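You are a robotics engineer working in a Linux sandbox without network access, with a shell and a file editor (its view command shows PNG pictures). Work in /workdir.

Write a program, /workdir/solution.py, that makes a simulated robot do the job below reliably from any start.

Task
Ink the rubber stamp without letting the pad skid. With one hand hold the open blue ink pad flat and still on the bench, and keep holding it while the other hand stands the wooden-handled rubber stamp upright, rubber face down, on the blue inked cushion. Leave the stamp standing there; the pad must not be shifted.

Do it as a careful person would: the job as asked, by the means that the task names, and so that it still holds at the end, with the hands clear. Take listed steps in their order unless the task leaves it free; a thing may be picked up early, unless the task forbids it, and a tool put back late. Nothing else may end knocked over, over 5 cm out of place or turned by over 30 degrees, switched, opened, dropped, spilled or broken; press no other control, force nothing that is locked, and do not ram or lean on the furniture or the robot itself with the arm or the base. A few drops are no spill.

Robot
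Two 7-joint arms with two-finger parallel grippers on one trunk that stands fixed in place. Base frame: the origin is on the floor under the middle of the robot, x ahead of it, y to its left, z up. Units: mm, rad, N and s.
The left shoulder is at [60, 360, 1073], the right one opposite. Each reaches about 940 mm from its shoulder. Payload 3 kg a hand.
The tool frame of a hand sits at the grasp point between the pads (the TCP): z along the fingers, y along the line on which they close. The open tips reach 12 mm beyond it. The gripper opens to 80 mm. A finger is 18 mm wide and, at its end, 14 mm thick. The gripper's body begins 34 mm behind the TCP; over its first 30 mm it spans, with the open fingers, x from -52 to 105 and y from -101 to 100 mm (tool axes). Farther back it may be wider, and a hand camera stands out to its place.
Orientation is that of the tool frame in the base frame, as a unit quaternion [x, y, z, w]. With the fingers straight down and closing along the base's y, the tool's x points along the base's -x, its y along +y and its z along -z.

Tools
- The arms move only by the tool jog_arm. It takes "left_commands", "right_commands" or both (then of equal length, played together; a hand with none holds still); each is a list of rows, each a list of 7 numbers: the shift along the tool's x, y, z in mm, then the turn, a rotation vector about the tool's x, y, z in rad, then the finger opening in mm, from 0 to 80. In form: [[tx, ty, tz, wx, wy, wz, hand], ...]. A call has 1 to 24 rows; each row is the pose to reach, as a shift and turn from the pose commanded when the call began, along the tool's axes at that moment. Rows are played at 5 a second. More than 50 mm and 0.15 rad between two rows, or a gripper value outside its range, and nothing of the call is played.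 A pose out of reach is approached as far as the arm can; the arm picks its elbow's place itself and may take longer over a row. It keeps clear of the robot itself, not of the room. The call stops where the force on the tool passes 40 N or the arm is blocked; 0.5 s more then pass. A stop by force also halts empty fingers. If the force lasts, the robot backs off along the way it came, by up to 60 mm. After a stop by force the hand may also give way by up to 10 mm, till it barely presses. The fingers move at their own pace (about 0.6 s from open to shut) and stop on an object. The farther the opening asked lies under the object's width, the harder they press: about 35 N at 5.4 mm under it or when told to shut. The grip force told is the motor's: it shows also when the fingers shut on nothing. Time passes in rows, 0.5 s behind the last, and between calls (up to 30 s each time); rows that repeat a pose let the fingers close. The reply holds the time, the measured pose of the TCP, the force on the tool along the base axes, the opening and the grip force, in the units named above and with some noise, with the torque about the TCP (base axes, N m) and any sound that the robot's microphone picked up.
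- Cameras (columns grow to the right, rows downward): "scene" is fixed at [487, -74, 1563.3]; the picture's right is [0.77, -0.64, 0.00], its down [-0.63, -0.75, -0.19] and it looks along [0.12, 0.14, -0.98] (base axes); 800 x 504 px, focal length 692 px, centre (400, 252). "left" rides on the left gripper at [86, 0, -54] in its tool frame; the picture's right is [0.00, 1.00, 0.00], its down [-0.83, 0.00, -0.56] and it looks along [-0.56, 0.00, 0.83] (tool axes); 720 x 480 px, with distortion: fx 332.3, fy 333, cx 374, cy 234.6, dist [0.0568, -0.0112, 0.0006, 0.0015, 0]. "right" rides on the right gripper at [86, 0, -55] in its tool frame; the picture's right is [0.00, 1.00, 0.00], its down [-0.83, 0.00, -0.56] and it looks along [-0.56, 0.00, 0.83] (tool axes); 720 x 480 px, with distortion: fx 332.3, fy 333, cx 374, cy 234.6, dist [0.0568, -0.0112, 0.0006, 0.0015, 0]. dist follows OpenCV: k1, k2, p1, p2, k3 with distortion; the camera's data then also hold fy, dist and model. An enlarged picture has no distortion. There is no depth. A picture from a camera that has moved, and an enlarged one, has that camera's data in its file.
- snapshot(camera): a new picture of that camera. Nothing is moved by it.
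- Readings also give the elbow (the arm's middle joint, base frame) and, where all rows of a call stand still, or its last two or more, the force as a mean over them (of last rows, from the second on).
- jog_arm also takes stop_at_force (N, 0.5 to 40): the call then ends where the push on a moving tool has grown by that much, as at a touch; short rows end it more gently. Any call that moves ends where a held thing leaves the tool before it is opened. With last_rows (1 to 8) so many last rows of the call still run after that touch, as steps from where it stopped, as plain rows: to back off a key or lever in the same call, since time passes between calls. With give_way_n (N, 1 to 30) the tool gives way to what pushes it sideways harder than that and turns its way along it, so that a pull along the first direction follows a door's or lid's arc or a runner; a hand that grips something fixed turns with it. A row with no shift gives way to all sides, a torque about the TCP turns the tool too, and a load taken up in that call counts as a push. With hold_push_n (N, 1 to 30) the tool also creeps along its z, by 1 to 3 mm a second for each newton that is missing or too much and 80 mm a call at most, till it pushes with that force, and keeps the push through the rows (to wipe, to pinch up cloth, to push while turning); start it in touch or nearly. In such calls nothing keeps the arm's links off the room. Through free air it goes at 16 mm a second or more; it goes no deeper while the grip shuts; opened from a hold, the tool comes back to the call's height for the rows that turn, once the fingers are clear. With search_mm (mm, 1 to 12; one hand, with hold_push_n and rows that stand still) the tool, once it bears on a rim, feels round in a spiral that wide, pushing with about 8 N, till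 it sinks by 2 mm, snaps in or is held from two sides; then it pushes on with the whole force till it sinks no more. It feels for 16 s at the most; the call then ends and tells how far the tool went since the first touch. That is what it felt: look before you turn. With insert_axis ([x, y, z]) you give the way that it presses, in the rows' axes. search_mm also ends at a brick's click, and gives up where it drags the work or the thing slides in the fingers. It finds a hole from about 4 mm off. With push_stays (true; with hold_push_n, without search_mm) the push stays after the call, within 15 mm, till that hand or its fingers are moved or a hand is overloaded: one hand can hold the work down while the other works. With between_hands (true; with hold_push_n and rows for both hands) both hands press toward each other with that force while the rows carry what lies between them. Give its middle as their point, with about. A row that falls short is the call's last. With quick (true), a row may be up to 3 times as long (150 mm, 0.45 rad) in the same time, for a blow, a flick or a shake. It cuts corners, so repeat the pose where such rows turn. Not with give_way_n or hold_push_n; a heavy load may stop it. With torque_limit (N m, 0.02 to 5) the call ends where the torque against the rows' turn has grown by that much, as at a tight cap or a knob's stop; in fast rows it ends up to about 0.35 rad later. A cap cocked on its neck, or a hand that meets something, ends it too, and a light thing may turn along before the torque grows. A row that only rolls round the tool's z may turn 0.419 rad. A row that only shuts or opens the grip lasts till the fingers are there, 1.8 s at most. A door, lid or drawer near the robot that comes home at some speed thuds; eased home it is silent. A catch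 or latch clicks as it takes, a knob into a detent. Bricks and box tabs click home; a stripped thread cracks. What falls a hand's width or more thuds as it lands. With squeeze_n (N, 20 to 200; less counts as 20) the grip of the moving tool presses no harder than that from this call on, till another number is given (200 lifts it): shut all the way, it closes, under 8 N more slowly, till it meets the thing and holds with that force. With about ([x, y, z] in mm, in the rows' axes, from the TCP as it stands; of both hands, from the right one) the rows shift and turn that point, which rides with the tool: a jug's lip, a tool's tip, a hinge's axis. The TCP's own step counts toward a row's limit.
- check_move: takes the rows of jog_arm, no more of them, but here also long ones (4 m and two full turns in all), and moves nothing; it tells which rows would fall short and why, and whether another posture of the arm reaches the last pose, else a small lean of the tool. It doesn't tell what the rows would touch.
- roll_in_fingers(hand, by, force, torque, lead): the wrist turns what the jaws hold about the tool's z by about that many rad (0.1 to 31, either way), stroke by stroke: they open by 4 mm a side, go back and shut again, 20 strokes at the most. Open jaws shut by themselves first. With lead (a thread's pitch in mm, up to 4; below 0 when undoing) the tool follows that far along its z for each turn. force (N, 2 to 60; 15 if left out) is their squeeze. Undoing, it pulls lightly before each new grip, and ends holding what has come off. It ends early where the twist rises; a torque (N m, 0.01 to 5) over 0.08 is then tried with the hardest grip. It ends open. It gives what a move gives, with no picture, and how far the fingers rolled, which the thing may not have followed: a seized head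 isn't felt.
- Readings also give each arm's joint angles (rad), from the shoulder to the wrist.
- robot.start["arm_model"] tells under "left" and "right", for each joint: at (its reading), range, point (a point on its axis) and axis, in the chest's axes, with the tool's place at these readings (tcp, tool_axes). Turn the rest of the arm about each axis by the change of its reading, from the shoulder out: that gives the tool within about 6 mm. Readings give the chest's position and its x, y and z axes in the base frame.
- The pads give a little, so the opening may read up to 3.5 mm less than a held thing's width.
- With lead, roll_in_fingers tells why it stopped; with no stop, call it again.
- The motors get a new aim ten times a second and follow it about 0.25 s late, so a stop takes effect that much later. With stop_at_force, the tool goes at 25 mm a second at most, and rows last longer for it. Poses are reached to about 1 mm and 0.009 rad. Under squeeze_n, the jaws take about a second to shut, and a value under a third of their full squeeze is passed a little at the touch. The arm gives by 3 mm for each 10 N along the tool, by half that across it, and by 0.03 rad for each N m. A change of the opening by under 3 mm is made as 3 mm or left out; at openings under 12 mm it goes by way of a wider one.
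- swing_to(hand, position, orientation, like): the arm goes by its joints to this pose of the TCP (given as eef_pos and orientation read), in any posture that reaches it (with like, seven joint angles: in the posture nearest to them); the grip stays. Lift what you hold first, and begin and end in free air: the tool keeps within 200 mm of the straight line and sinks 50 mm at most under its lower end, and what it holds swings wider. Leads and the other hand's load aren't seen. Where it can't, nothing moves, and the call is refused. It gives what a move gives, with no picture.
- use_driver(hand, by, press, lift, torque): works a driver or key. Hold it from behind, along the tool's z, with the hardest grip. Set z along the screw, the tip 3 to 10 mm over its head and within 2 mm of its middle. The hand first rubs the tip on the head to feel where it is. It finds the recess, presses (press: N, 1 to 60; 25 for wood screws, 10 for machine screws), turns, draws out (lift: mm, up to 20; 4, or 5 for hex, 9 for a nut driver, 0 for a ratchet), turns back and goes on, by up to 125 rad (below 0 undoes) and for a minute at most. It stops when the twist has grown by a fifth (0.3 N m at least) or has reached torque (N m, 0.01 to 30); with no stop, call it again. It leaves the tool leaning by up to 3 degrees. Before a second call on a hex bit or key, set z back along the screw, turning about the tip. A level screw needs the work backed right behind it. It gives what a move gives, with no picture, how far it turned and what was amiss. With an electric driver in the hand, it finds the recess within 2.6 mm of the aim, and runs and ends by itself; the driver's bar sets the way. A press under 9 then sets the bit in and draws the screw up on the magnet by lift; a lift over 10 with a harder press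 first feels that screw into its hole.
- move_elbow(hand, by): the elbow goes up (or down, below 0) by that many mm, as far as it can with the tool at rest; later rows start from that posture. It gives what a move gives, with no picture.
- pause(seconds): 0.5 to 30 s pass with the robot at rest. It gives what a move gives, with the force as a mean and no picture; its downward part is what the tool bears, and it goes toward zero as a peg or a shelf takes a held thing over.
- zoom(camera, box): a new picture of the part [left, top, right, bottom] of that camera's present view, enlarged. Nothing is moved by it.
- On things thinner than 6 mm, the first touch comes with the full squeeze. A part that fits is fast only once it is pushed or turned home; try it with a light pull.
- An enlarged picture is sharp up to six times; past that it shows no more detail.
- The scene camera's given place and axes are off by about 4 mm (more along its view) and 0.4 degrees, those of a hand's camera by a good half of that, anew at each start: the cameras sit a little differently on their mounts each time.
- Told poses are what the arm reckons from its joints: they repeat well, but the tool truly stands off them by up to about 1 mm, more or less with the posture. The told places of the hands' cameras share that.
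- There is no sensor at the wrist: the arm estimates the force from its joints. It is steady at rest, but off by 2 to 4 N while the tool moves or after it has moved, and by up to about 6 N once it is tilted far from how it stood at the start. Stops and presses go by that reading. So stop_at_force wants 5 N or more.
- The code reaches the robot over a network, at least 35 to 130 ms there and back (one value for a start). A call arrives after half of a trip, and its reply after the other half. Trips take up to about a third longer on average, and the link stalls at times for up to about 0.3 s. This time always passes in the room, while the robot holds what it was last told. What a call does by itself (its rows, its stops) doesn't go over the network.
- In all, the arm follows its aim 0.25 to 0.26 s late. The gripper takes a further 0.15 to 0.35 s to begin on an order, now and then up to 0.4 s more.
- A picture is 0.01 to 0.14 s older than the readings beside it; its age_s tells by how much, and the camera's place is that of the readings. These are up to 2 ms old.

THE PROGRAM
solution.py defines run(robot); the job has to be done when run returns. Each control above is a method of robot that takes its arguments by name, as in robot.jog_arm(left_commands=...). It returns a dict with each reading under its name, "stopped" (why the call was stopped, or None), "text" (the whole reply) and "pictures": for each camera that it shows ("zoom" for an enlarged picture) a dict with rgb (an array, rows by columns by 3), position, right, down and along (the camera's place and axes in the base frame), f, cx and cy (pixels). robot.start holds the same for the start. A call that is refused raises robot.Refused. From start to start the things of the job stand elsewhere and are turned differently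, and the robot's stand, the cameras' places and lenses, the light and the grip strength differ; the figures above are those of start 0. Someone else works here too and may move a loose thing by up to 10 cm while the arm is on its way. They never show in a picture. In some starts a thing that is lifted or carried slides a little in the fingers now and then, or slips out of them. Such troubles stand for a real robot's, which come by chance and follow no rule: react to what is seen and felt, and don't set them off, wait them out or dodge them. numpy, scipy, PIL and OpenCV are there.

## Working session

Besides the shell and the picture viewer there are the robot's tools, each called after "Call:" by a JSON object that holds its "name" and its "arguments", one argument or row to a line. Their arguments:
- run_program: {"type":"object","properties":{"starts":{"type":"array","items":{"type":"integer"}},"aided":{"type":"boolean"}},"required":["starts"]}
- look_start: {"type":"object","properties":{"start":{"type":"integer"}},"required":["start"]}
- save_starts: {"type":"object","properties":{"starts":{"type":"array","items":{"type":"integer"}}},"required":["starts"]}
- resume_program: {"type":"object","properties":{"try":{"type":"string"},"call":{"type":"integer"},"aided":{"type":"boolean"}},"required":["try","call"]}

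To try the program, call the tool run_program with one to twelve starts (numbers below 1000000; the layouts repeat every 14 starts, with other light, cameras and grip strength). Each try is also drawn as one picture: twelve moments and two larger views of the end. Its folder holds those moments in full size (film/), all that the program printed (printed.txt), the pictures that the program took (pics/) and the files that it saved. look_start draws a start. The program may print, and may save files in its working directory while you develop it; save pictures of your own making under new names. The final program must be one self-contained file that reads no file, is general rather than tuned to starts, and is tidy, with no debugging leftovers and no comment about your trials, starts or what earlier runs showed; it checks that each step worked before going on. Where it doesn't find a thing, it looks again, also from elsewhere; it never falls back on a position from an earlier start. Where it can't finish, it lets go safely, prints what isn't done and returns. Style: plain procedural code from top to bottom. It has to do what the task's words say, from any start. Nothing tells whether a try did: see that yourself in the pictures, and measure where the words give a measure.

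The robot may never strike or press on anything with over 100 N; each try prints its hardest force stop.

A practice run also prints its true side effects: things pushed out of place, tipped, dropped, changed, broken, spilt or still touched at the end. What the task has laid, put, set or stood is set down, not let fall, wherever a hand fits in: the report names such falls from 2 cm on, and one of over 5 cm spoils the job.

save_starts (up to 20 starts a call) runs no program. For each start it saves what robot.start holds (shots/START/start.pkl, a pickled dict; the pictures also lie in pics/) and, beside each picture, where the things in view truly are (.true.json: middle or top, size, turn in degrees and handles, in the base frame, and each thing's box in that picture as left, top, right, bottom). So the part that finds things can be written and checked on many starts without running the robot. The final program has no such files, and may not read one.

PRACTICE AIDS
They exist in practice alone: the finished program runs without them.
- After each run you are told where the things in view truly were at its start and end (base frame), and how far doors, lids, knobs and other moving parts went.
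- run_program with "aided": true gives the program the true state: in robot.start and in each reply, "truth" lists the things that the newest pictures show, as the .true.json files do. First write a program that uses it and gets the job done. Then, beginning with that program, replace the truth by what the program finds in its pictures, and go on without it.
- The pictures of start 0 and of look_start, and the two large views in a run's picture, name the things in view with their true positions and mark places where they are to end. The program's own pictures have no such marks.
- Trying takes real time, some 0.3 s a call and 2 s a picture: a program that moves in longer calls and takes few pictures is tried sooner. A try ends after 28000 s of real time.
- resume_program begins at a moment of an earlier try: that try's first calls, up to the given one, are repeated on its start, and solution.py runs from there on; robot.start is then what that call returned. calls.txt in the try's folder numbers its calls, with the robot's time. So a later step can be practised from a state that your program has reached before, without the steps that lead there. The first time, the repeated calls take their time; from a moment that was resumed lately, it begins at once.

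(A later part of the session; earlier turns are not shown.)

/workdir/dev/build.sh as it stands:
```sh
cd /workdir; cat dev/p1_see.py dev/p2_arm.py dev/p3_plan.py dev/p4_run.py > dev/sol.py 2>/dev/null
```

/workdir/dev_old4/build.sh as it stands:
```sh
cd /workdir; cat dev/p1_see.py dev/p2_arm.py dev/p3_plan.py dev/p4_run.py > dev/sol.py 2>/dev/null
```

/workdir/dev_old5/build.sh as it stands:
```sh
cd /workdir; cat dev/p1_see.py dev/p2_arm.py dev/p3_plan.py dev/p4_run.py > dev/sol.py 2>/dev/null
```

```bash
cd /workdir && sh dev/build.sh && cp dev/sol.py solution.py && wc solution.py && awk 'length>120' solution.py | wc -l && grep -n -i -E "debug|dbg|truth|open\(|pickle|start [0-9]|trial" solution.py; python -m pyflakes solution.py 2>&1 | head; sed -n 1,380p solution.py
```

```text
 1032  6378 51565 solution.py
0
python3.13: No module named pyflakes
"""Hold the open ink pad down with one hand and stand the rubber stamp on its cushion with the other.

Lengths are in mm, angles in rad, forces in N. A pose is a pair (position, rotation matrix).
"""
import cv2
import numpy as np
from scipy import ndimage
from scipy.optimize import minimize
from scipy.spatial import cKDTree
from scipy.spatial.distance import cdist
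from scipy.spatial.transform import Rotation

UP = np.array([0.0, 0.0, 1.0])
HANDS = ("left", "right")
CIRCLE = np.radians(np.arange(0, 360, 15))

# The pad's frame lies on the bench under the cushion's middle: x along the hinge, y toward the lid.
CUSHION_HALF = np.array([50.6, 31.5])
CUSHION_TOP = 14.0
PAD_HALF = np.array([55.0, 72.0])
LID_MIDDLE = 72.0
LID_FLOOR = 4.0
CUSHION_SHAPE = dict(colour="blue", labels=[],
                     parts=[np.array([[*CUSHION_HALF * (i, j), CUSHION_TOP] for i in (-1, 1) for j in (-1, 1)])])

# The stamp's frame lies in the middle of its rubber face: x along the block, z up the handle.
KNOB = np.array([0.0, 0.0, 62.0])
KNOB_WIDTH = 32.0
FACE = np.array([[29 * i, 14 * j, 0] for i in (-1, 1) for j in (-1, 1)])
BLOCK = np.array([[x * i, y * j, z] for i in (-1, 1) for j in (-1, 1) for x, y, z in
                  [(29, 14, 3), (30.6, 14, 4), (29, 15.6, 4), (30.6, 14, 16), (29, 15.6, 16), (29, 14, 18)]])
NECK, PEAR = (np.array([[r * np.cos(a), r * np.sin(a), z] for z, r in profile for a in np.arange(16) * np.pi / 8])
              for profile in ([(17, 8.5), (35, 7.3)],
                              [(35, 7.3), (54, 14.6), (61, 15.5), (67, 14.7), (72, 12.3), (75.6, 7.8), (77.5, 2)]))
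STAMP_SHAPE = dict(colour="wood", parts=[BLOCK, NECK, PEAR],
                   labels=[np.array([[x, y, z] for x in (-27, 27) for z in (6, 17)]) for y in (-15.6, 15.6)])

CELL = 5.0
GRID_X, GRID_Y = np.arange(300, 1200, CELL), np.arange(-750, 750, CELL)


# ---------------------------------------------------------------- geometry

def turn(axis, angle):
    return Rotation.from_euler(axis, angle).as_matrix()


def yaw_of(rot):
    return np.arctan2(rot[..., 1, 0], rot[..., 0, 0])


def tilt_of(rot):
    return np.arccos(np.clip(rot[2, 2], -1, 1))


def angle_between(a, b):
    return Rotation.from_matrix(a.T @ b).magnitude()


def to_base(pose, points):
    return pose[0] + np.asarray(points) @ pose[1].T


def to_local(pose, points):
    return (np.asarray(points) - pose[0]) @ pose[1]


def compose(a, b):
    return to_base(a, b[0]), a[1] @ b[1]


def inverse(pose):
    return -pose[0] @ pose[1], pose[1].T


def shifted(pose, by):
    return pose[0] + by, pose[1]


def level_with(pose, other_pose):
    return np.append(pose[0][:2], other_pose[0][2]), pose[1]


def over_pad(pad, points, margin):
    return np.all(np.abs(to_local(pad, points)[..., :2] - [0, LID_MIDDLE / 2]) < PAD_HALF + margin, -1)


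def combinations(*choices):
    """Every way to take one of each of the choices, as one array for each."""
    picks = np.indices([len(choice) for choice in choices]).reshape(len(choices), -1)
    return [np.asarray(choice)[pick] for choice, pick in zip(choices, picks)]


# ---------------------------------------------------------------- seeing

def ramp(value, low, high):
    return np.clip((value - low) / (high - low), 0, 1)


def read_view(picture, robot_balls):
    """A picture with maps of how wooden, ink blue, bench green and grey each pixel is, and if the robot hides it."""
    r, g, b = cv2.split(cv2.GaussianBlur(picture["rgb"].astype(np.float32), (0, 0), 0.7))
    total = r + g + b + 30
    warmth = (r - (g + b) / 2) / total
    wood = ramp(warmth, 0.02, 0.08) * ramp(cv2.dilate(warmth, np.ones((5, 5))), 0.055, 0.085)
    blue = ramp((b - g) / total, 0.05, 0.085)
    green = ramp((g - r) / total, 0.01, 0.04) * (1 - blue)
    grey = (1 - wood) * (1 - blue) * (1 - green)
    blue *= ramp((b - g) / (cv2.dilate(b - g, np.ones((7, 7))).clip(1)), 0.2, 0.7)

    rows, columns = np.mgrid[2:r.shape[0]:4, 2:r.shape[1]:4]
    sight = rays(picture, np.dstack([columns, rows]))
    centres, radii = robot_balls[:, :3] - picture["position"], 1.1 * robot_balls[:, 3] + 1
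    tangents = np.sum(centres ** 2, 1) - radii ** 2
    ahead = tangents > 45 ** 2
    hidden = sight @ centres[ahead].T > np.outer(np.linalg.norm(sight, axis=1), np.sqrt(tangents[ahead]))
    clear = cv2.resize(np.float32(~hidden.any(1)).reshape(rows.shape), r.shape[::-1])
    clear[[0, -1]] = clear[:, [0, -1]] = 0
    return dict(picture, wood=wood, blue=blue, green=green, grey=grey, clear=clear)


def project(view, points):
    """Pixels of points in the base frame; what lies behind the camera lands far off the picture."""
    ray = np.asarray(points) - view["position"]
    depth = np.maximum(ray @ view["along"], 1e-3)
    x, y = np.clip(ray @ view["right"] / depth, -2, 2), np.clip(ray @ view["down"] / depth, -2, 2)
    k1, k2, p1, p2, k3 = view.get("dist", np.zeros(5))
    r2 = x * x + y * y
    gain = 1 + r2 * (k1 + r2 * (k2 + r2 * k3))
    x, y = (x * gain + 2 * p1 * x * y + p2 * (r2 + 2 * x * x),
            y * gain + 2 * p2 * x * y + p1 * (r2 + 2 * y * y))
    return np.stack([view["f"] * x + view["cx"], view.get("fy", view["f"]) * y + view["cy"]], -1)


def rays(view, pixels):
    lens = np.array([[view["f"], 0, view["cx"]], [0, view.get("fy", view["f"]), view["cy"]], [0, 0, 1]])
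    flat = cv2.undistortPoints(np.asarray(pixels, float).reshape(-1, 1, 2), lens,
                               np.asarray(view.get("dist", np.zeros(5)), float))[:, 0]
    return view["along"] + flat @ np.array([view["right"], view["down"]])


def sample(view, image, points):
    """The image's values where the points show, nan outside the picture."""
    u, v = np.moveaxis(project(view, points), -1, 0)
    return ndimage.map_coordinates(image, [v, u], order=1, cval=np.nan)


def fit_shape(view, shape, pose, free, about=np.zeros(3), size=110, must_show=1.0):
    """Move a shape's outline onto the patch of its colour, starting at pose.

    free holds the first search step for x, y, z and for turns about the base's axes (0: fixed).
    Returns the pose and its contrast: 1 where all inside has the colour and nothing around has.
    Labels don't count, nor do hidden parts, as long as the share must_show is in sight.
    """
    pieces = shape["parts"] + shape["labels"]
    points, cuts = np.vstack(pieces) - about, np.cumsum([len(piece) for piece in pieces])[:-1]
    pivot, free = to_base(pose, about), np.array(free, float)
    pixels = project(view, to_base(pose, points + about))
    scale = size / max(np.ptp(pixels, axis=0).max(), 1)
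    corner = (pixels.min(0) + pixels.max(0)) / 2 - size / scale
    warp = np.column_stack([scale * np.eye(2), -scale * corner])
    tint, clear, wood = (cv2.warpAffine(view[key], warp, (2 * size, 2 * size))
                         for key in (shape["colour"], "clear", "wood"))
    patch = np.dstack([tint, np.maximum(tint, clear * (1 - wood))])
    brush = cv2.getStructuringElement(cv2.MORPH_ELLIPSE, (size // 14 * 2 + 1,) * 2)

    def posed(steps):
        change = np.zeros(6)
        change[free > 0] = steps * free[free > 0]
        return pivot + change[:3], Rotation.from_rotvec(change[3:]).as_matrix() @ pose[1]

    def contrast(steps):
        mask = np.zeros(tint.shape, np.uint8)
        for k, piece in enumerate(np.split((project(view, to_base(posed(steps), points)) - corner) * scale, cuts)):
            hull = cv2.convexHull(np.int32((piece - 0.5 * np.sign(piece - piece.mean(0))) * 16))
            cv2.fillConvexPoly(mask, hull, 2 if k < len(shape["parts"]) else 1, cv2.LINE_8, 4)
        within, around = cv2.mean(patch, mask // 2), cv2.mean(patch, cv2.dilate(mask, brush) * (mask == 0))
        return within[0] / max(within[1], must_show) - around[0] / max(around[1], must_show)

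    steps = np.zeros(np.count_nonzero(free))
    for reach in (1.0, -0.4) if len(steps) else ():
        simplex = np.vstack([steps, steps + reach * np.eye(len(steps))])
        steps = minimize(lambda s: 0.003 * s @ s - contrast(s), steps, method="Nelder-Mead", options=dict(
            initial_simplex=simplex, xatol=0.04, fatol=0.002, maxfev=60 * len(steps))).x
    position, rot = posed(steps)
    return (position - rot @ about, rot), contrast(steps)


def lid_greyness(view, pad):
    spots = [[x, LID_MIDDLE + y, LID_FLOOR] for x in range(-45, 46, 9) for y in range(-10, 27, 6)]
    return np.nan_to_num(sample(view, view["grey"], to_base(pad, spots)), nan=0.5).mean()


def find_pad(view, bench):
    """The pad's pose from its blue cushion and the grey lid beside it, or None.

    While the bench's height is None, the cushion has to show whole: its size then tells its distance.
    """
    patches = cv2.morphologyEx(np.uint8(view["blue"] > 0.5), cv2.MORPH_OPEN, np.ones((3, 3)))
    best, best_contrast = None, 0.7
    for outline in cv2.findContours(patches, cv2.RETR_EXTERNAL, cv2.CHAIN_APPROX_SIMPLE)[0]:
        sight, cut_off = rays(view, outline), view["clear"][outline[..., 1], outline[..., 0]].min() < 0.5
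        if cv2.contourArea(outline) < 250 or sight[:, 2].max() > -0.15 or (cut_off and bench is None):
            continue
        middle, sides, angle = cv2.minAreaRect(np.float32(sight[:, :2] / -sight[:, 2:]))
        drop = np.sqrt(4 * CUSHION_HALF.prod() / (sides[0] * sides[1]))
        if bench is not None:
            drop = view["position"][2] - bench - CUSHION_TOP
        guess = (view["position"] + drop * np.array([*middle, -1]) - CUSHION_TOP * UP,
                 turn("z", np.radians(angle + (90 if sides[1] > sides[0] else 0))))
        pad, contrast = fit_shape(view, CUSHION_SHAPE, guess, [3, 3, 6, 0, 0, 0.05], size=200,
                                  must_show=1.0 if bench is None else 0.6)
        flipped = pad[0], pad[1] @ turn("z", np.pi)
        lead = lid_greyness(view, pad) - lid_greyness(view, flipped)
        if contrast > best_contrast and abs(lead) > 0.25:
            best, best_contrast = (pad if lead > 0 else flipped), contrast
    return best


def grid(heights):
    """Points over the whole reach of the arms, by x, y and height."""
    return np.stack(np.meshgrid(GRID_X, GRID_Y, heights, indexing="ij"), -1)


def grid_value(table, points):
    points = np.asarray(points)
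    index = [(points[..., 0] - GRID_X[0]) / CELL, (points[..., 1] - GRID_Y[0]) / CELL]
    return ndimage.map_coordinates(table, np.reshape(index, (2, -1)), order=1).reshape(points.shape[:-1])


def map_bench(views, bench):
    """For each cell of the grid, how far it lies inside the bench top, and inside its bare green parts."""
    cells = grid([bench])[:, :, 0]
    green = np.any([sample(view, view["green"], cells) > 0.9 for view in views], 0)
    labels, count = ndimage.label(ndimage.binary_opening(green, np.ones((5, 5))))
    top = np.zeros(green.shape, np.uint8)
    if count:
        largest = labels == 1 + np.argmax(np.bincount(labels.ravel())[1:])
        cv2.fillConvexPoly(top, cv2.convexHull(cv2.findNonZero(np.uint8(largest))), 1)
    inside = ndimage.distance_transform_edt(top) - ndimage.distance_transform_edt(1 - top)
    return CELL * inside, CELL * ndimage.distance_transform_edt(green & (top > 0))


def match_stamp(view, stamp):
    return fit_shape(view, STAMP_SHAPE, stamp, [6, 6, 0, 0, 0, 0.25], KNOB / 2, size=70)


def list_stamps(view, bench, inside, pad):
    """Poses in which the stamp, standing or lying, fits a wooden patch on the bench or on the pad's tray."""
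    cells = grid([bench + 15])[:, :, 0]
    wood = np.nan_to_num(sample(view, view["wood"], cells)) * (inside > 0)
    spot = ndimage.gaussian_filter(wood, 13 / CELL) - ndimage.gaussian_filter(wood, 45 / CELL)
    peaks = (spot == ndimage.maximum_filter(spot, 11)) & (spot > 0.2)
    standing = [(0.0, turn("z", yaw)) for yaw in CIRCLE[:12:2]]
    lying = [[(lift, turn("z", yaw) @ fallen) for yaw in CIRCLE[::2]]
             for lift, fallen in ((16.0, turn("x", np.pi / 2)), (30.0, turn("y", 1.84)))]
    matches = []
    for cell in cells[peaks][np.argsort(-spot[peaks])[:8]]:
        sight = cell - view["position"]
        for ways in (standing, *lying):
            guesses = []
            for lift, rot in ways:
                for middle in np.outer([12, 30, 52], rot[:, 2]):
                    low, high = (cell + sight * (bench + ground + lift + middle[2] - cell[2]) / sight[2] - middle
                                 for ground in (0, CUSHION_TOP))
                    on_tray = np.all(np.abs(to_local(pad, high + rot @ KNOB / 3)[:2]) < CUSHION_HALF + 5)
                    guesses.append(fit_shape(view, STAMP_SHAPE, (high if on_tray else low, rot), np.zeros(6), size=50))
            matches += [match_stamp(view, guess[0]) for guess in sorted(guesses, key=lambda guess: -guess[1])[:2]
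                        if guess[1] > 0.35]
    return [stamp for stamp, contrast in matches if contrast > (0.65 if over_pad(pad, stamp[0], 40) else 0.74)]


def find_stamp(views, bench, inside, pad):
    """The stamp's pose that all views together bear out best, or None."""
    return max((stamp for view in views for stamp in list_stamps(view, bench, inside, pad)), default=None,
               key=lambda stamp: sum(match_stamp(view, stamp)[1] ** 5 for view in views))

# ---------------------------------------------------------------- the arms' shape and reach

FINGERS_DOWN = np.diag([-1.0, 1.0, -1.0])
YAW_FROM = {"left": np.radians(-245), "right": np.radians(-115)}

# Balls (x, y, z, radius) that wrap the right hand and one shut finger, in the tool frame. The left is mirrored.
HAND_BALLS = np.array(
    [[0, y, -54, 26] for y in range(-80, 81, 20)]
    + [[0, y, -84, 32 - abs(y) / 13] for y in range(-81, 82, 27)]
    + [[-39, y, z, 17] for y in (-11, 11) for z in (-55, -75)]
    + [[95, 0, -65, 24], [68, 0, -78, 13], [46, 0, -87, 13]]
    + [[0, -70, -130, 29], [0, -45, -132, 32], [0, 60, -110, 17], [0, 88, -106, 19]]
    + [[0, 0, z, 48] for z in (-135, -165, -200, -235)], float)
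FINGER_BALLS = np.array([[0, 7, 3, 13], [0, 13, -13, 14], [0, 19, -27, 15]], float)
ARM_RADII = np.array([58, 62, 60, 56, 56, 68, 70, 72, 75], float)


def tool_rot(yaw, lean=0.0, roll=0.0):
    """Fingers down, turned by yaw; a positive lean tips the hand back over its camera, a roll tips it sideways."""
    return Rotation.from_euler("ZYX", np.stack(np.broadcast_arrays(yaw, -lean, roll), -1)).as_matrix() @ FINGERS_DOWN


def tool_angles(hand, rot):
    """Yaw, lean and roll of a tool; the yaw is counted within the span that this wrist can turn."""
    rot = rot @ FINGERS_DOWN
    yaw = YAW_FROM[hand] + (yaw_of(rot) - YAW_FROM[hand]) % (2 * np.pi)
    return np.array([yaw, np.arcsin(rot[..., 2, 0].clip(-1, 1)), np.arctan2(rot[..., 2, 1], rot[..., 2, 2])])


def between(hand, start, end, shares):
    """Poses on the straight way from start to end, turning the way round that the wrist can."""
    first, last = tool_angles(hand, start[1]), tool_angles(hand, end[1])
    return start[0] + np.outer(shares, end[0] - start[0]), tool_rot(*(first + np.outer(shares, last - first)).T)


def read_arm(start, hand):
    model = {key: np.array(value, float) for key, value in start["arm_model"][hand].items()}
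    chest, axes = np.array(start["chest position"]), np.array(start["chest axes"])
    return dict(hand=hand, at=model["at"], range=model["range"], axis=model["axis"] @ axes,
                point=chest + model["point"] @ axes, tcp=chest + model["tcp"] @ axes,
                tool=(model["tool_axes"] @ axes).T)


def forward(arm, joints):
    """For rows of joint angles: the tool's positions and rotations, and each joint's point and axis."""
    rot, shift = np.tile(np.eye(3), (len(joints), 1, 1)), np.zeros((len(joints), 3))
    points, axes = [], []
    for point, axis, change in zip(arm["point"], arm["axis"], (joints - arm["at"]).T):
        points.append(rot @ point + shift)
        axes.append(rot @ axis)
        rot = rot @ Rotation.from_rotvec(change[:, None] * axis).as_matrix()
        shift = points[-1] - rot @ point
    return rot @ arm["tcp"] + shift, rot @ arm["tool"], np.stack(points, 1), np.stack(axes, 1)


def solve_arm(arm, positions, rots):
    """Joint angles for tool poses, and a cost that grows near the arm's limits (inf: out of reach)."""
    low, high = arm["range"].T + [[0.12], [-0.12]]
    low[3] = 0.62
    sight = positions - arm["point"][0]
    bearing = np.arctan2(sight[:, 1], sight[:, 0])
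    joints = np.tile([0, 0.8, 0, 1.6, 0, 0.7, 0], (len(positions), 1))
    joints[:, 0] = bearing * np.sign(arm["axis"][0, 2])
    joints[:, 6] = (tool_angles(arm["hand"], rots)[0] - bearing) * np.sign(-arm["axis"][0, 2])
    for _ in range(22):
        joints = joints.clip(low, high)
        position, rot, points, axes = forward(arm, joints)
        error = np.hstack([(positions - position) / 300,
                           Rotation.from_matrix(rots @ rot.transpose(0, 2, 1)).as_rotvec()])
        rates = np.concatenate([np.cross(axes, position[:, None] - points) / 300, axes], 2)
        pull = (rates @ error[..., None])[..., 0]
        rates[((joints <= low) & (pull < 0)) | ((joints >= high) & (pull > 0))] = 0
        step = (rates @ np.linalg.solve(rates.transpose(0, 2, 1) @ rates + 0.003 * np.eye(6), error[..., None]))[..., 0]
        joints = joints + step / np.maximum(1, np.abs(step).max(1, keepdims=True) / 0.4)
    joints = joints.clip(low, high)
    room = np.minimum(joints - low, high - joints)
    cost = 25 * ((0.35 - room).clip(0) / 0.35).sum(1) + 3 * np.abs(joints[:, 2])
    return joints, np.where(np.linalg.norm(error, axis=1) < 0.006, cost, np.inf)


def arm_balls(arm, joints, opening):
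    """Balls that wrap the hand, wrist and forearm at rows of joint angles."""
    position, rot, points, axes = forward(arm, joints)
    mirror, finger = np.sign(arm["axis"][0, 2]), FINGER_BALLS + [0, opening / 2, 0, 0]
    hand = np.vstack([HAND_BALLS * [1, mirror, 1, 1], finger, finger * [1, -1, 1, 1]])
    elbow, wrist, side = points[:, 3], points[:, 4], axes[:, 5] * mirror
    back = axes[:, 4] * np.sign(np.sum(axes[:, 4] * (elbow - wrist), 1, keepdims=True))
    links = [(wrist + position - 207 * rot[:, :, 2]) / 2, wrist, wrist + 72 * side,
             *(wrist + 72 * side + length * back for length in (70, 140)),
             *(wrist + length * back for length in (210, 280)), (wrist + 300 * back + elbow) / 2, elbow]
    centres = np.hstack([position[:, None] + hand[:, :3] @ rot.transpose(0, 2, 1), np.stack(links, 1)])
    radii = np.broadcast_to(np.concatenate([hand[:, 3], ARM_RADII]), centres.shape[:2])
    return np.dstack([centres, radii])


def gaps(these, those):
    """The least distance between each set of balls in these and each set in those."""
    flat = those.reshape(-1, 4)
    return np.array([(cdist(balls[:, :3], flat[:, :3]) - balls[:, 3:] - flat[:, 3]).min(0)
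                     .reshape(len(those), -1).min(1) for balls in these])


def stamp_balls(stamp):
```

```bash
cd /workdir && sed -n 380,720p solution.py
```

```text
def stamp_balls(stamp):
    """Balls that wrap the stamp: one set for each of its places."""
    centres = to_base(stamp, [[-18, 0, 9], [0, 0, 9], [18, 0, 9], [0, 0, 36], KNOB]).reshape(-1, 5, 3)
    return np.dstack([centres, np.tile([21, 18, 21, 12, 17], (len(centres), 1))])


def map_clutter(views, bench, inside, pad, stamp):
    """Points where other things may stand: no camera sees the bench or the floor through them."""
    heights = np.arange(12, 260, 16.0)
    cells = grid(bench + heights)[::2, ::2]
    taken, free = np.zeros(cells.shape[:3], bool), np.zeros(cells.shape[:3], bool)
    for view in views:
        sight = cells - view["position"]
        landing = cells + sight * (bench - cells[..., 2:]) / sight[..., 2:].clip(None, -1)
        shows = sample(view, view["clear"], cells) > 0.99
        doubt = np.ones((2 * int(0.007 * view["f"]) + 1,) * 2)
        green = sample(view, cv2.erode(view["green"], doubt), cells) > 0.3
        floor = (grid_value(inside, landing) < 10) & (landing[..., 0] < cells[..., 0])
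        free |= shows & (green | floor & (sample(view, view["wood"], cells) > 0.5))
        taken |= shows & (sample(view, view["green"], cells) < 0.3)
    taken &= ~free & (inside[::2, ::2, None] > 20) & ~over_pad(pad, cells, 20)
    taken &= np.linalg.norm(cells[..., :2] - to_base(stamp, KNOB / 2)[:2], axis=-1) > 60
    for level in np.flatnonzero(heights > 85):
        taken[..., level] &= ndimage.binary_dilation(
            ndimage.binary_erosion(taken[..., level - 1] & taken[..., level], np.ones((5, 5))), np.ones((5, 5)))
    return cells[taken]


# ---------------------------------------------------------------- planning

CARRY_HEIGHT = 33.0
TRAVEL_HEIGHT = 125.0
RELEASE_OPENING = 56.0
HOLD_FORCE = 8
MAX_COST = 420.0
PARK = {"left": (np.array([430.0, 450.0, 1050.0]), FINGERS_DOWN),
        "right": (np.array([430.0, -450.0, 1050.0]), FINGERS_DOWN)}
HAND_CORNERS = np.array([[x, y * side, z] for side in (-1, 1) for x, y, z in
                         [(20, 101, -34), (-20, 101, -34), (-52, 21, -44), (100, 14, -48), (114, 14, -67)]], float)

# All grasps of the knob that are considered, as poses of the tool in the stamp's frame.
GRASP_YAWS, GRASP_LEANS, GRASP_ROLLS = combinations(
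    CIRCLE, np.radians([-115, -90, -80, -68, -45, -35, -22, -10, 0, 10, 20, 30, 38, 45, 50]), np.radians([-20, 0, 20]))
GRASP_ROTS = tool_rot(GRASP_YAWS, GRASP_LEANS, GRASP_ROLLS)
GRASP_PLACES = KNOB - 4 * UP - 3 * np.cos(GRASP_LEANS)[:, None] * GRASP_ROTS[:, :, 2]

# Where the pad can be held down (x, y, z, cost): on its open lid or, if need be, on an end of its tray.
HOLD_SPOTS = ([(x, LID_MIDDLE + y, LID_FLOOR, 0.1 * np.hypot(x, y)) for x in (-33, 0, 33) for y in (-13, 0, 14)]
              + [(x, y, CUSHION_TOP + 1, 70) for x in (-43, 43) for y in (-20, 0, 20)])


def other(hand):
    return HANDS[hand == "left"]


def tool_pose(job, hand):
    return np.array(job["now"][hand + "_eef_pos"]), Rotation.from_quat(job["now"][hand + "_orientation"]).as_matrix()


def park_joints(arm):
    return solve_arm(arm, *(part[None] for part in PARK[arm["hand"]]))[0]


def judge(job, hand, positions, rots, opening):
    """The cost of each tool pose (reach, limits, other things, the bench, blocked poses) and the arm's balls there."""
    joints, cost = solve_arm(job["arms"][hand], positions, rots)
    balls = arm_balls(job["arms"][hand], joints, opening)
    room = (job["clutter"].query(balls[..., :3], distance_upper_bound=110)[0] - balls[..., 3]).min(1)
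    corners = positions[:, None] + HAND_CORNERS @ rots.transpose(0, 2, 1)
    lows = np.hstack([corners[..., 2] - 10 * over_pad(job["pad"], corners, 5),
                      np.where(balls[..., 3] > 45, balls[..., 2] - balls[..., 3] - 10, np.inf)])
    tips = positions[:, 2] + 12 * rots[:, 2, 2] - (opening / 2 + 7) * np.abs(rots[:, 2, 1])
    clearance = np.minimum(lows.min(1), tips + 12) - job["bench"]
    cost += (25 - room).clip(0) + 4 * (5 - room).clip(0) + 5 * (15 - clearance).clip(0)
    for position, rot in job["blocked"][hand]:
        cost += 100 * ((np.linalg.norm(positions - position, axis=1) < 30) & (np.sum(rots * rot, (1, 2)) > 2.9))
    return np.where(clearance < 8, np.inf, cost), balls


def judge_way(job, hand, poses, opening):
    legs = [between(hand, a, b, np.linspace(0, 1, 7)) for a, b in zip(poses, poses[1:])]
    cost, balls = judge(job, hand, *map(np.concatenate, zip(*legs)), opening)
    return cost.max(), balls


def gap_cost(gap):
    return (35 - gap).clip(0) + 4 * (18 - gap).clip(0) + 200 * (5 - gap).clip(0)


def trail_cost(job, places):
    """The cost of carrying the stamp to places: a short way is best, off the pad, other things and the bench's edge."""
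    start = np.append(job["stamp"][0][:2], job["bench"])
    trail = np.linspace(start + CARRY_HEIGHT * UP, places, 12)
    return (0.04 * np.linalg.norm(places - start, axis=-1) + 30 * over_pad(job["pad"], trail, 20).mean(0)
            + 2 * (45 - job["clutter"].query(trail)[0].min(0)).clip(0)
            + 0.5 * (110 - grid_value(job["inside"], places)).clip(0))


def cheapest(options):
    return sorted((option for option in options if option["cost"] < MAX_COST), key=lambda option: option["cost"])


def approach(pick):
    return [shifted(pick, TRAVEL_HEIGHT * UP), shifted(pick, 18 * UP - 45 * pick[1][:, 2])]


def lifted(stamp, grasp):
    """The tool's pose with the stamp lifted; a lying stamp goes higher, so that its block can swing down."""
    return shifted(compose(stamp, grasp), CARRY_HEIGHT * (1 + 0.4 * np.sin(tilt_of(stamp[1]))) * UP)


def carry_start(job, grasp):
    return tool_pose(job, job["carrier"]) if job["carrier"] else lifted(job["stamp"], grasp)


def untipped(hand, start, end, share):
    """The tool's pose after that share of the way and the turn from start to end, but as high and tipped as before."""
    positions, rots = between(hand, start, level_with(end, start), [share])
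    return positions[0], tool_rot(tool_angles(hand, rots[0])[0], *tool_angles(hand, start[1])[1:])


def leaving(pose, aside):
    """The way of the open hand off the knob, and then out from beside the other hand."""
    backed = shifted(pose, -42 * pose[1][:, 2])
    return [backed, shifted(backed, 0.3 * aside + 25 * UP), shifted(backed, aside + 70 * UP)]


def judge_picks(job, hand):
    """The cost of each grasp of the stamp where it is; of a stamp in the hand, only its present grasp counts."""
    if job["carrier"]:
        likeness = np.sum(GRASP_ROTS * job["grasp"][1], (1, 2))
        return np.where((likeness >= max(likeness.max(), 1 + 2 * np.cos(0.15))) & (hand == job["carrier"]), 0, np.inf)
    rots = job["stamp"][1] @ GRASP_ROTS
    cost = judge(job, hand, to_base(job["stamp"], GRASP_PLACES), rots, 80)[0]
    cost[np.abs(rots[:, 2, 1]) > 0.36] = np.inf
    return cost + 2 * np.abs(tool_angles(hand, rots)[0])


def judge_fetch(job, hand, grasp):
    """The cost of the hand's way to the stamp, with the other hand parked."""
    if job["carrier"]:
        return 0.0
    pick = compose(job["stamp"], grasp)
    cost, balls = judge_way(job, hand, [tool_pose(job, hand), *approach(pick), pick], 80)
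    return 0.5 * cost + gap_cost(gaps(job["parked"][other(hand)], balls).min() - 10)


def list_grasps(job, hand, pick_costs):
    """Ways to take the stamp by its knob and stand it on the cushion, the cheapest first."""
    pad, options = job["pad"], []
    pick_yaws, set_yaws = (tool_angles(hand, pose[1] @ GRASP_ROTS)[0] for pose in (job["stamp"], pad))
    for along in (-10, 0, 10):
        middle = np.array([along, 0, CUSHION_TOP])
        set_costs, balls = judge(job, hand, to_base(pad, middle + GRASP_PLACES), pad[1] @ GRASP_ROTS, RELEASE_OPENING)
        set_costs += 25 * GRASP_LEANS ** 2 + 200 * GRASP_ROLLS ** 2 + 0.8 * abs(along)
        for i in np.flatnonzero(set_costs < MAX_COST):
            twists = GRASP_YAWS[i] - GRASP_YAWS
            askew = np.abs(np.sin(twists))
            costs = pick_costs + 4 * np.abs(pick_yaws - set_yaws[i]) + 70 * askew
            costs[(askew > 0.3) | (GRASP_LEANS != GRASP_LEANS[i]) | (GRASP_ROLLS != GRASP_ROLLS[i])] = np.inf
            k = costs.argmin()
            options.append(dict(cost=costs[k] + set_costs[i], grasp=(GRASP_PLACES[k], GRASP_ROTS[k]),
                                goal=(middle, turn("z", twists[k])), balls=balls[i]))
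    return cheapest(options)


def list_holds(job, hand):
    """Ways to press the shut fingertips on the pad, the cheapest first."""
    pad = job["pad"]
    spots, yaws, leans, rolls = combinations(
        HOLD_SPOTS, CIRCLE, np.radians([-45, -40, -30, -15, 2, 15, 24, 28]), np.radians([-12, 0, 12]))
    rots = tool_rot(yaws, leans, rolls)
    places = spots[:, :3] + np.outer(np.abs(rots[:, 2, :2]) @ [7, 12], UP) - 12 * rots[:, :, 2]
    costs, balls = judge(job, hand, to_base(pad, places), pad[1] @ rots, 0)
    costs += spots[:, 3] + 25 * leans ** 2 + 300 * rolls ** 2 + 2 * np.abs(tool_angles(hand, pad[1] @ rots)[0])
    costs += 8 * (8 - grid_value(job["inside"], to_base(pad, spots[:, :3]))).clip(0)
    return cheapest(dict(cost=costs[i], hold=(places[i], rots[i]), balls=balls[i]) for i in range(len(costs)))


def pair_costs(job, grasps, holds):
    """The cost of each grasp with each hold, by the room that the holding hand leaves to the stamp and its hand."""
    hold_balls = np.array([hold["balls"] for hold in holds])
    stamps = np.vstack([stamp_balls(compose(job["pad"], grasp["goal"])) for grasp in grasps])
    room = np.minimum(gaps([grasp["balls"] for grasp in grasps], hold_balls), gaps(stamps, hold_balls) + 6)
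    return gap_cost(room) + np.add.outer([grasp["cost"] for grasp in grasps], [hold["cost"] for hold in holds])


def list_pairs(job, stamper, pick_costs):
    """Grasps and holds that fit side by side at the pad: the best of a sample, bettered by turns."""
    grasps = list_grasps(job, stamper, pick_costs)[:1200]
    holds = list_holds(job, other(stamper))[:3000] if grasps else []
    if not holds:
        return []
    some_grasps, some_holds = grasps[::1 + len(grasps) // 150], holds[::1 + len(holds) // 350]
    seeds, pairs = [some_grasps[i] for i in np.argsort(pair_costs(job, some_grasps, some_holds).min(1))[:8]], {}
    for _ in range(2):
        partners = np.unique(pair_costs(job, seeds, holds).argmin(1))
        costs = pair_costs(job, grasps, [holds[j] for j in partners])
        for column, j in enumerate(partners):
            for i in np.argsort(costs[:, column])[:3]:
                pairs[i, j] = dict(grasps[i], cost=costs[i, column], hold=holds[j]["hold"],
                                   stamper=stamper, holder=other(stamper))
        seeds = [grasps[i] for i in np.unique(costs.argmin(0))]
    return list(pairs.values())


def add_ways(job, plan):
    """Choose where the stamp waits beside the pad while the other hand comes, and add the cost of all ways."""
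    stamper, holder, pad = plan["stamper"], plan["holder"], job["pad"]
    hold, goal = compose(pad, plan["hold"]), compose(pad, plan["goal"])
    start, down = carry_start(job, plan["grasp"]), compose(goal, plan["grasp"])
    over = shifted(down, (CARRY_HEIGHT - CUSHION_TOP) * UP)
    come_cost, come = judge_way(job, holder, [PARK[holder], shifted(hold, TRAVEL_HEIGHT * UP), hold], 0)
    common = plan["cost"] + 0.5 * come_cost + judge_fetch(job, stamper, plan["grasp"])
    best = dict(plan, cost=np.inf)
    for angle, distance in zip(*combinations(CIRCLE[::2], (120, 170))):
        aside = distance * np.array([np.cos(angle), np.sin(angle), 0])
        foot = goal[0] + aside
        if over_pad(pad, foot, 45) or grid_value(job["inside"], foot) < 40 or common > MAX_COST:
            continue
        carry_cost, carry = judge_way(job, stamper, [start, shifted(over, aside), over], KNOB_WIDTH)
        leave_cost, leave = judge_way(job, stamper, [down, *leaving(down, aside), PARK[stamper]], RELEASE_OPENING)
        passing = min(gaps(come[-1:], carry[7:]).min(), gaps(come[-1:], leave).min(),
                      gaps(stamp_balls((np.linspace(foot, goal[0], 7)[:, None], goal[1])), come[-1:]).min() + 6)
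        cost = (common + 0.5 * max(carry_cost, leave_cost) + trail_cost(job, foot) + 0.04 * distance
                + gap_cost(min(gaps(carry[7:8], come).min(), gaps(job["parked"][holder], carry).min()) - 10)
                + 0.5 * gap_cost(passing))
        if cost < best["cost"]:
            best = dict(plan, cost=cost, aside=aside)
    return best


def list_plans(job):
    plans = []
    for pair in cheapest(pair for hand in HANDS for pair in list_pairs(job, hand, judge_picks(job, hand)))[:25]:
        if len(plans) >= 5 and pair["cost"] + 15 > min(plan["cost"] for plan in plans):
            break
        plans.append(add_ways(job, pair))
    return cheapest(plans)


def list_picks(job, rot):
    """The best grasps of each hand, as (cost, hand, grasp), for a stamp that is to be put down turned by rot."""
    if job["carrier"]:
        return [(0.0, job["carrier"], job["grasp"])]
    slants = 25 * np.arccos(-(rot @ GRASP_ROTS)[:, 2, 2].clip(-1, 1)) ** 2 + 200 * GRASP_ROLLS ** 2
    costs = {hand: judge_picks(job, hand) + slants for hand in HANDS}
    return [(costs[hand][k], hand, (GRASP_PLACES[k], GRASP_ROTS[k]))
            for hand in HANDS for k in np.argsort(costs[hand])[:16] if costs[hand][k] < MAX_COST]


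def judge_carry(job, hand, start, end, share):
    """The cost of a way on which the stamp is tipped after that share of it; the later, the easier for the wrist."""
    cost, balls = judge_way(job, hand, [start, untipped(hand, start, end, share), end], KNOB_WIDTH)
    return 0.5 * min(cost, MAX_COST) + gap_cost(gaps(job["parked"][other(hand)], balls).min() - 10) + 30 * (1 - share)


def list_moves(job, rest, wanted):
    """Ways to put the stamp on a bare part of the bench, where the wanted pair's grasp can be taken next.

    rest is the stamp's pose there, but for its place and its yaw.
    """
    spots = grid([job["bench"] + rest[0][2]])[::6, ::6, 0][job["bare"][::6, ::6] > 48 + 2 * rest[0][2]]
    spots, turns = combinations(spots[~over_pad(job["pad"], spots, 70 + 2 * rest[0][2])],
                                turn("z", CIRCLE[:, None]) @ rest[1])
    if not len(spots):
        return []

    def judge_spots(hand, grasp):
        return judge(job, hand, spots + turns @ grasp[0], turns @ grasp[1], 80)[0]

    spot_costs = trail_cost(job, spots) + 0.04 * np.linalg.norm(spots - job["pad"][0], axis=1)
    if wanted:
        spot_costs += judge_spots(wanted["stamper"], wanted["grasp"]).clip(0, 150)
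    spots, turns, spot_costs = (values[np.argsort(spot_costs)[:500]] for values in (spots, turns, spot_costs))
    options = []
    for pick_cost, hand, grasp in list_picks(job, rest[1]):
        start = carry_start(job, grasp)
        costs = spot_costs + judge_spots(hand, grasp)
        costs += 4 * np.abs(tool_angles(hand, turns @ grasp[1])[0] - tool_angles(hand, start[1])[0])
        goal = spots[costs.argmin()], turns[costs.argmin()]
        carry_cost, share = min((judge_carry(job, hand, start, lifted(goal, grasp), share), share)
                                for share in (0, 0.5, 1))
        options.append(dict(cost=pick_cost + costs.min() + judge_fetch(job, hand, grasp) + carry_cost,
                            stamper=hand, grasp=grasp, goal=goal, tip_from=share))
    return cheapest(options)


def list_restands(job, wanted):
    """Ways to stand the stamp on the bench and, in case it lies too badly for that, to turn it round first."""
    stands = list_moves(job, (np.zeros(3), np.eye(3)), wanted)[:8]
    if job["carrier"] or tilt_of(job["stamp"][1]) < 1:
        return stands
    k = np.argmin((job["stamp"][1] @ GRASP_ROTS)[:, 2, 2] + (GRASP_LEANS < np.radians(-70)))
    lying, next_grasp = shifted(job["stamp"], -job["bench"] * UP), (GRASP_PLACES[k], GRASP_ROTS[k])
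    turns = cheapest(option for hand in HANDS
                     for option in list_moves(job, lying, dict(stamper=hand, grasp=next_grasp)))[:8]
    return stands + turns if stands and (stands[0]["cost"] < 200 or job["restands"]) else turns + stands


# ---------------------------------------------------------------- moving

class Setback(Exception):
    """A step didn't work as it should; the job is begun anew."""


def as_rows(origin, poses, opening):
    return [[*to_local(origin, position).tolist(), *Rotation.from_matrix(origin[1].T @ rot).as_rotvec().tolist(),
             float(opening)] for position, rot in poses]


def jog(job, hand, poses, opening, **options):
    """Play the poses as rows of one call; tells why the call was stopped, if it was."""
    job["now"] = job["robot"].jog_arm(**{hand + "_commands": as_rows(tool_pose(job, hand), poses, opening)}, **options)
    if job["carrier"] and job["now"][job["carrier"] + "_gripper_width"] < 0.6 * KNOB_WIDTH:
        job["carrier"] = None
        raise Setback("the stamp isn't between the fingers")
    return job["now"]["stopped"]


def move(job, hand, poses, opening, step=36.0, **options):
    """Go through the poses on straight legs of step mm a row, and check that the hand has arrived."""
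    way = []
    for start, end in zip([tool_pose(job, hand), *poses], poses):
        swing = np.abs(tool_angles(hand, end[1]) - tool_angles(hand, start[1])).sum()
        count = int(max(np.linalg.norm(end[0] - start[0]) / step, swing / min(0.12, step / 200))) + 1
        way += zip(*between(hand, start, end, np.arange(1, count + 1) / count))
    for first in range(0, len(way), 24):
        part = way[first:first + 24]
        stopped = jog(job, hand, part, opening, **options)
        position, rot = tool_pose(job, hand)
        if np.linalg.norm(position - part[-1][0]) > 10 or angle_between(rot, part[-1][1]) > 0.06:
            job["blocked"][hand].append(part[-1])
            raise Setback(f"the {hand} hand didn't get where it should ({stopped or 'it fell short'})")


def set_fingers(job, hand, opening):
    jog(job, hand, [tool_pose(job, hand)] * 3, opening)


def lower_to_touch(job, hand, level, leeway=14):
```

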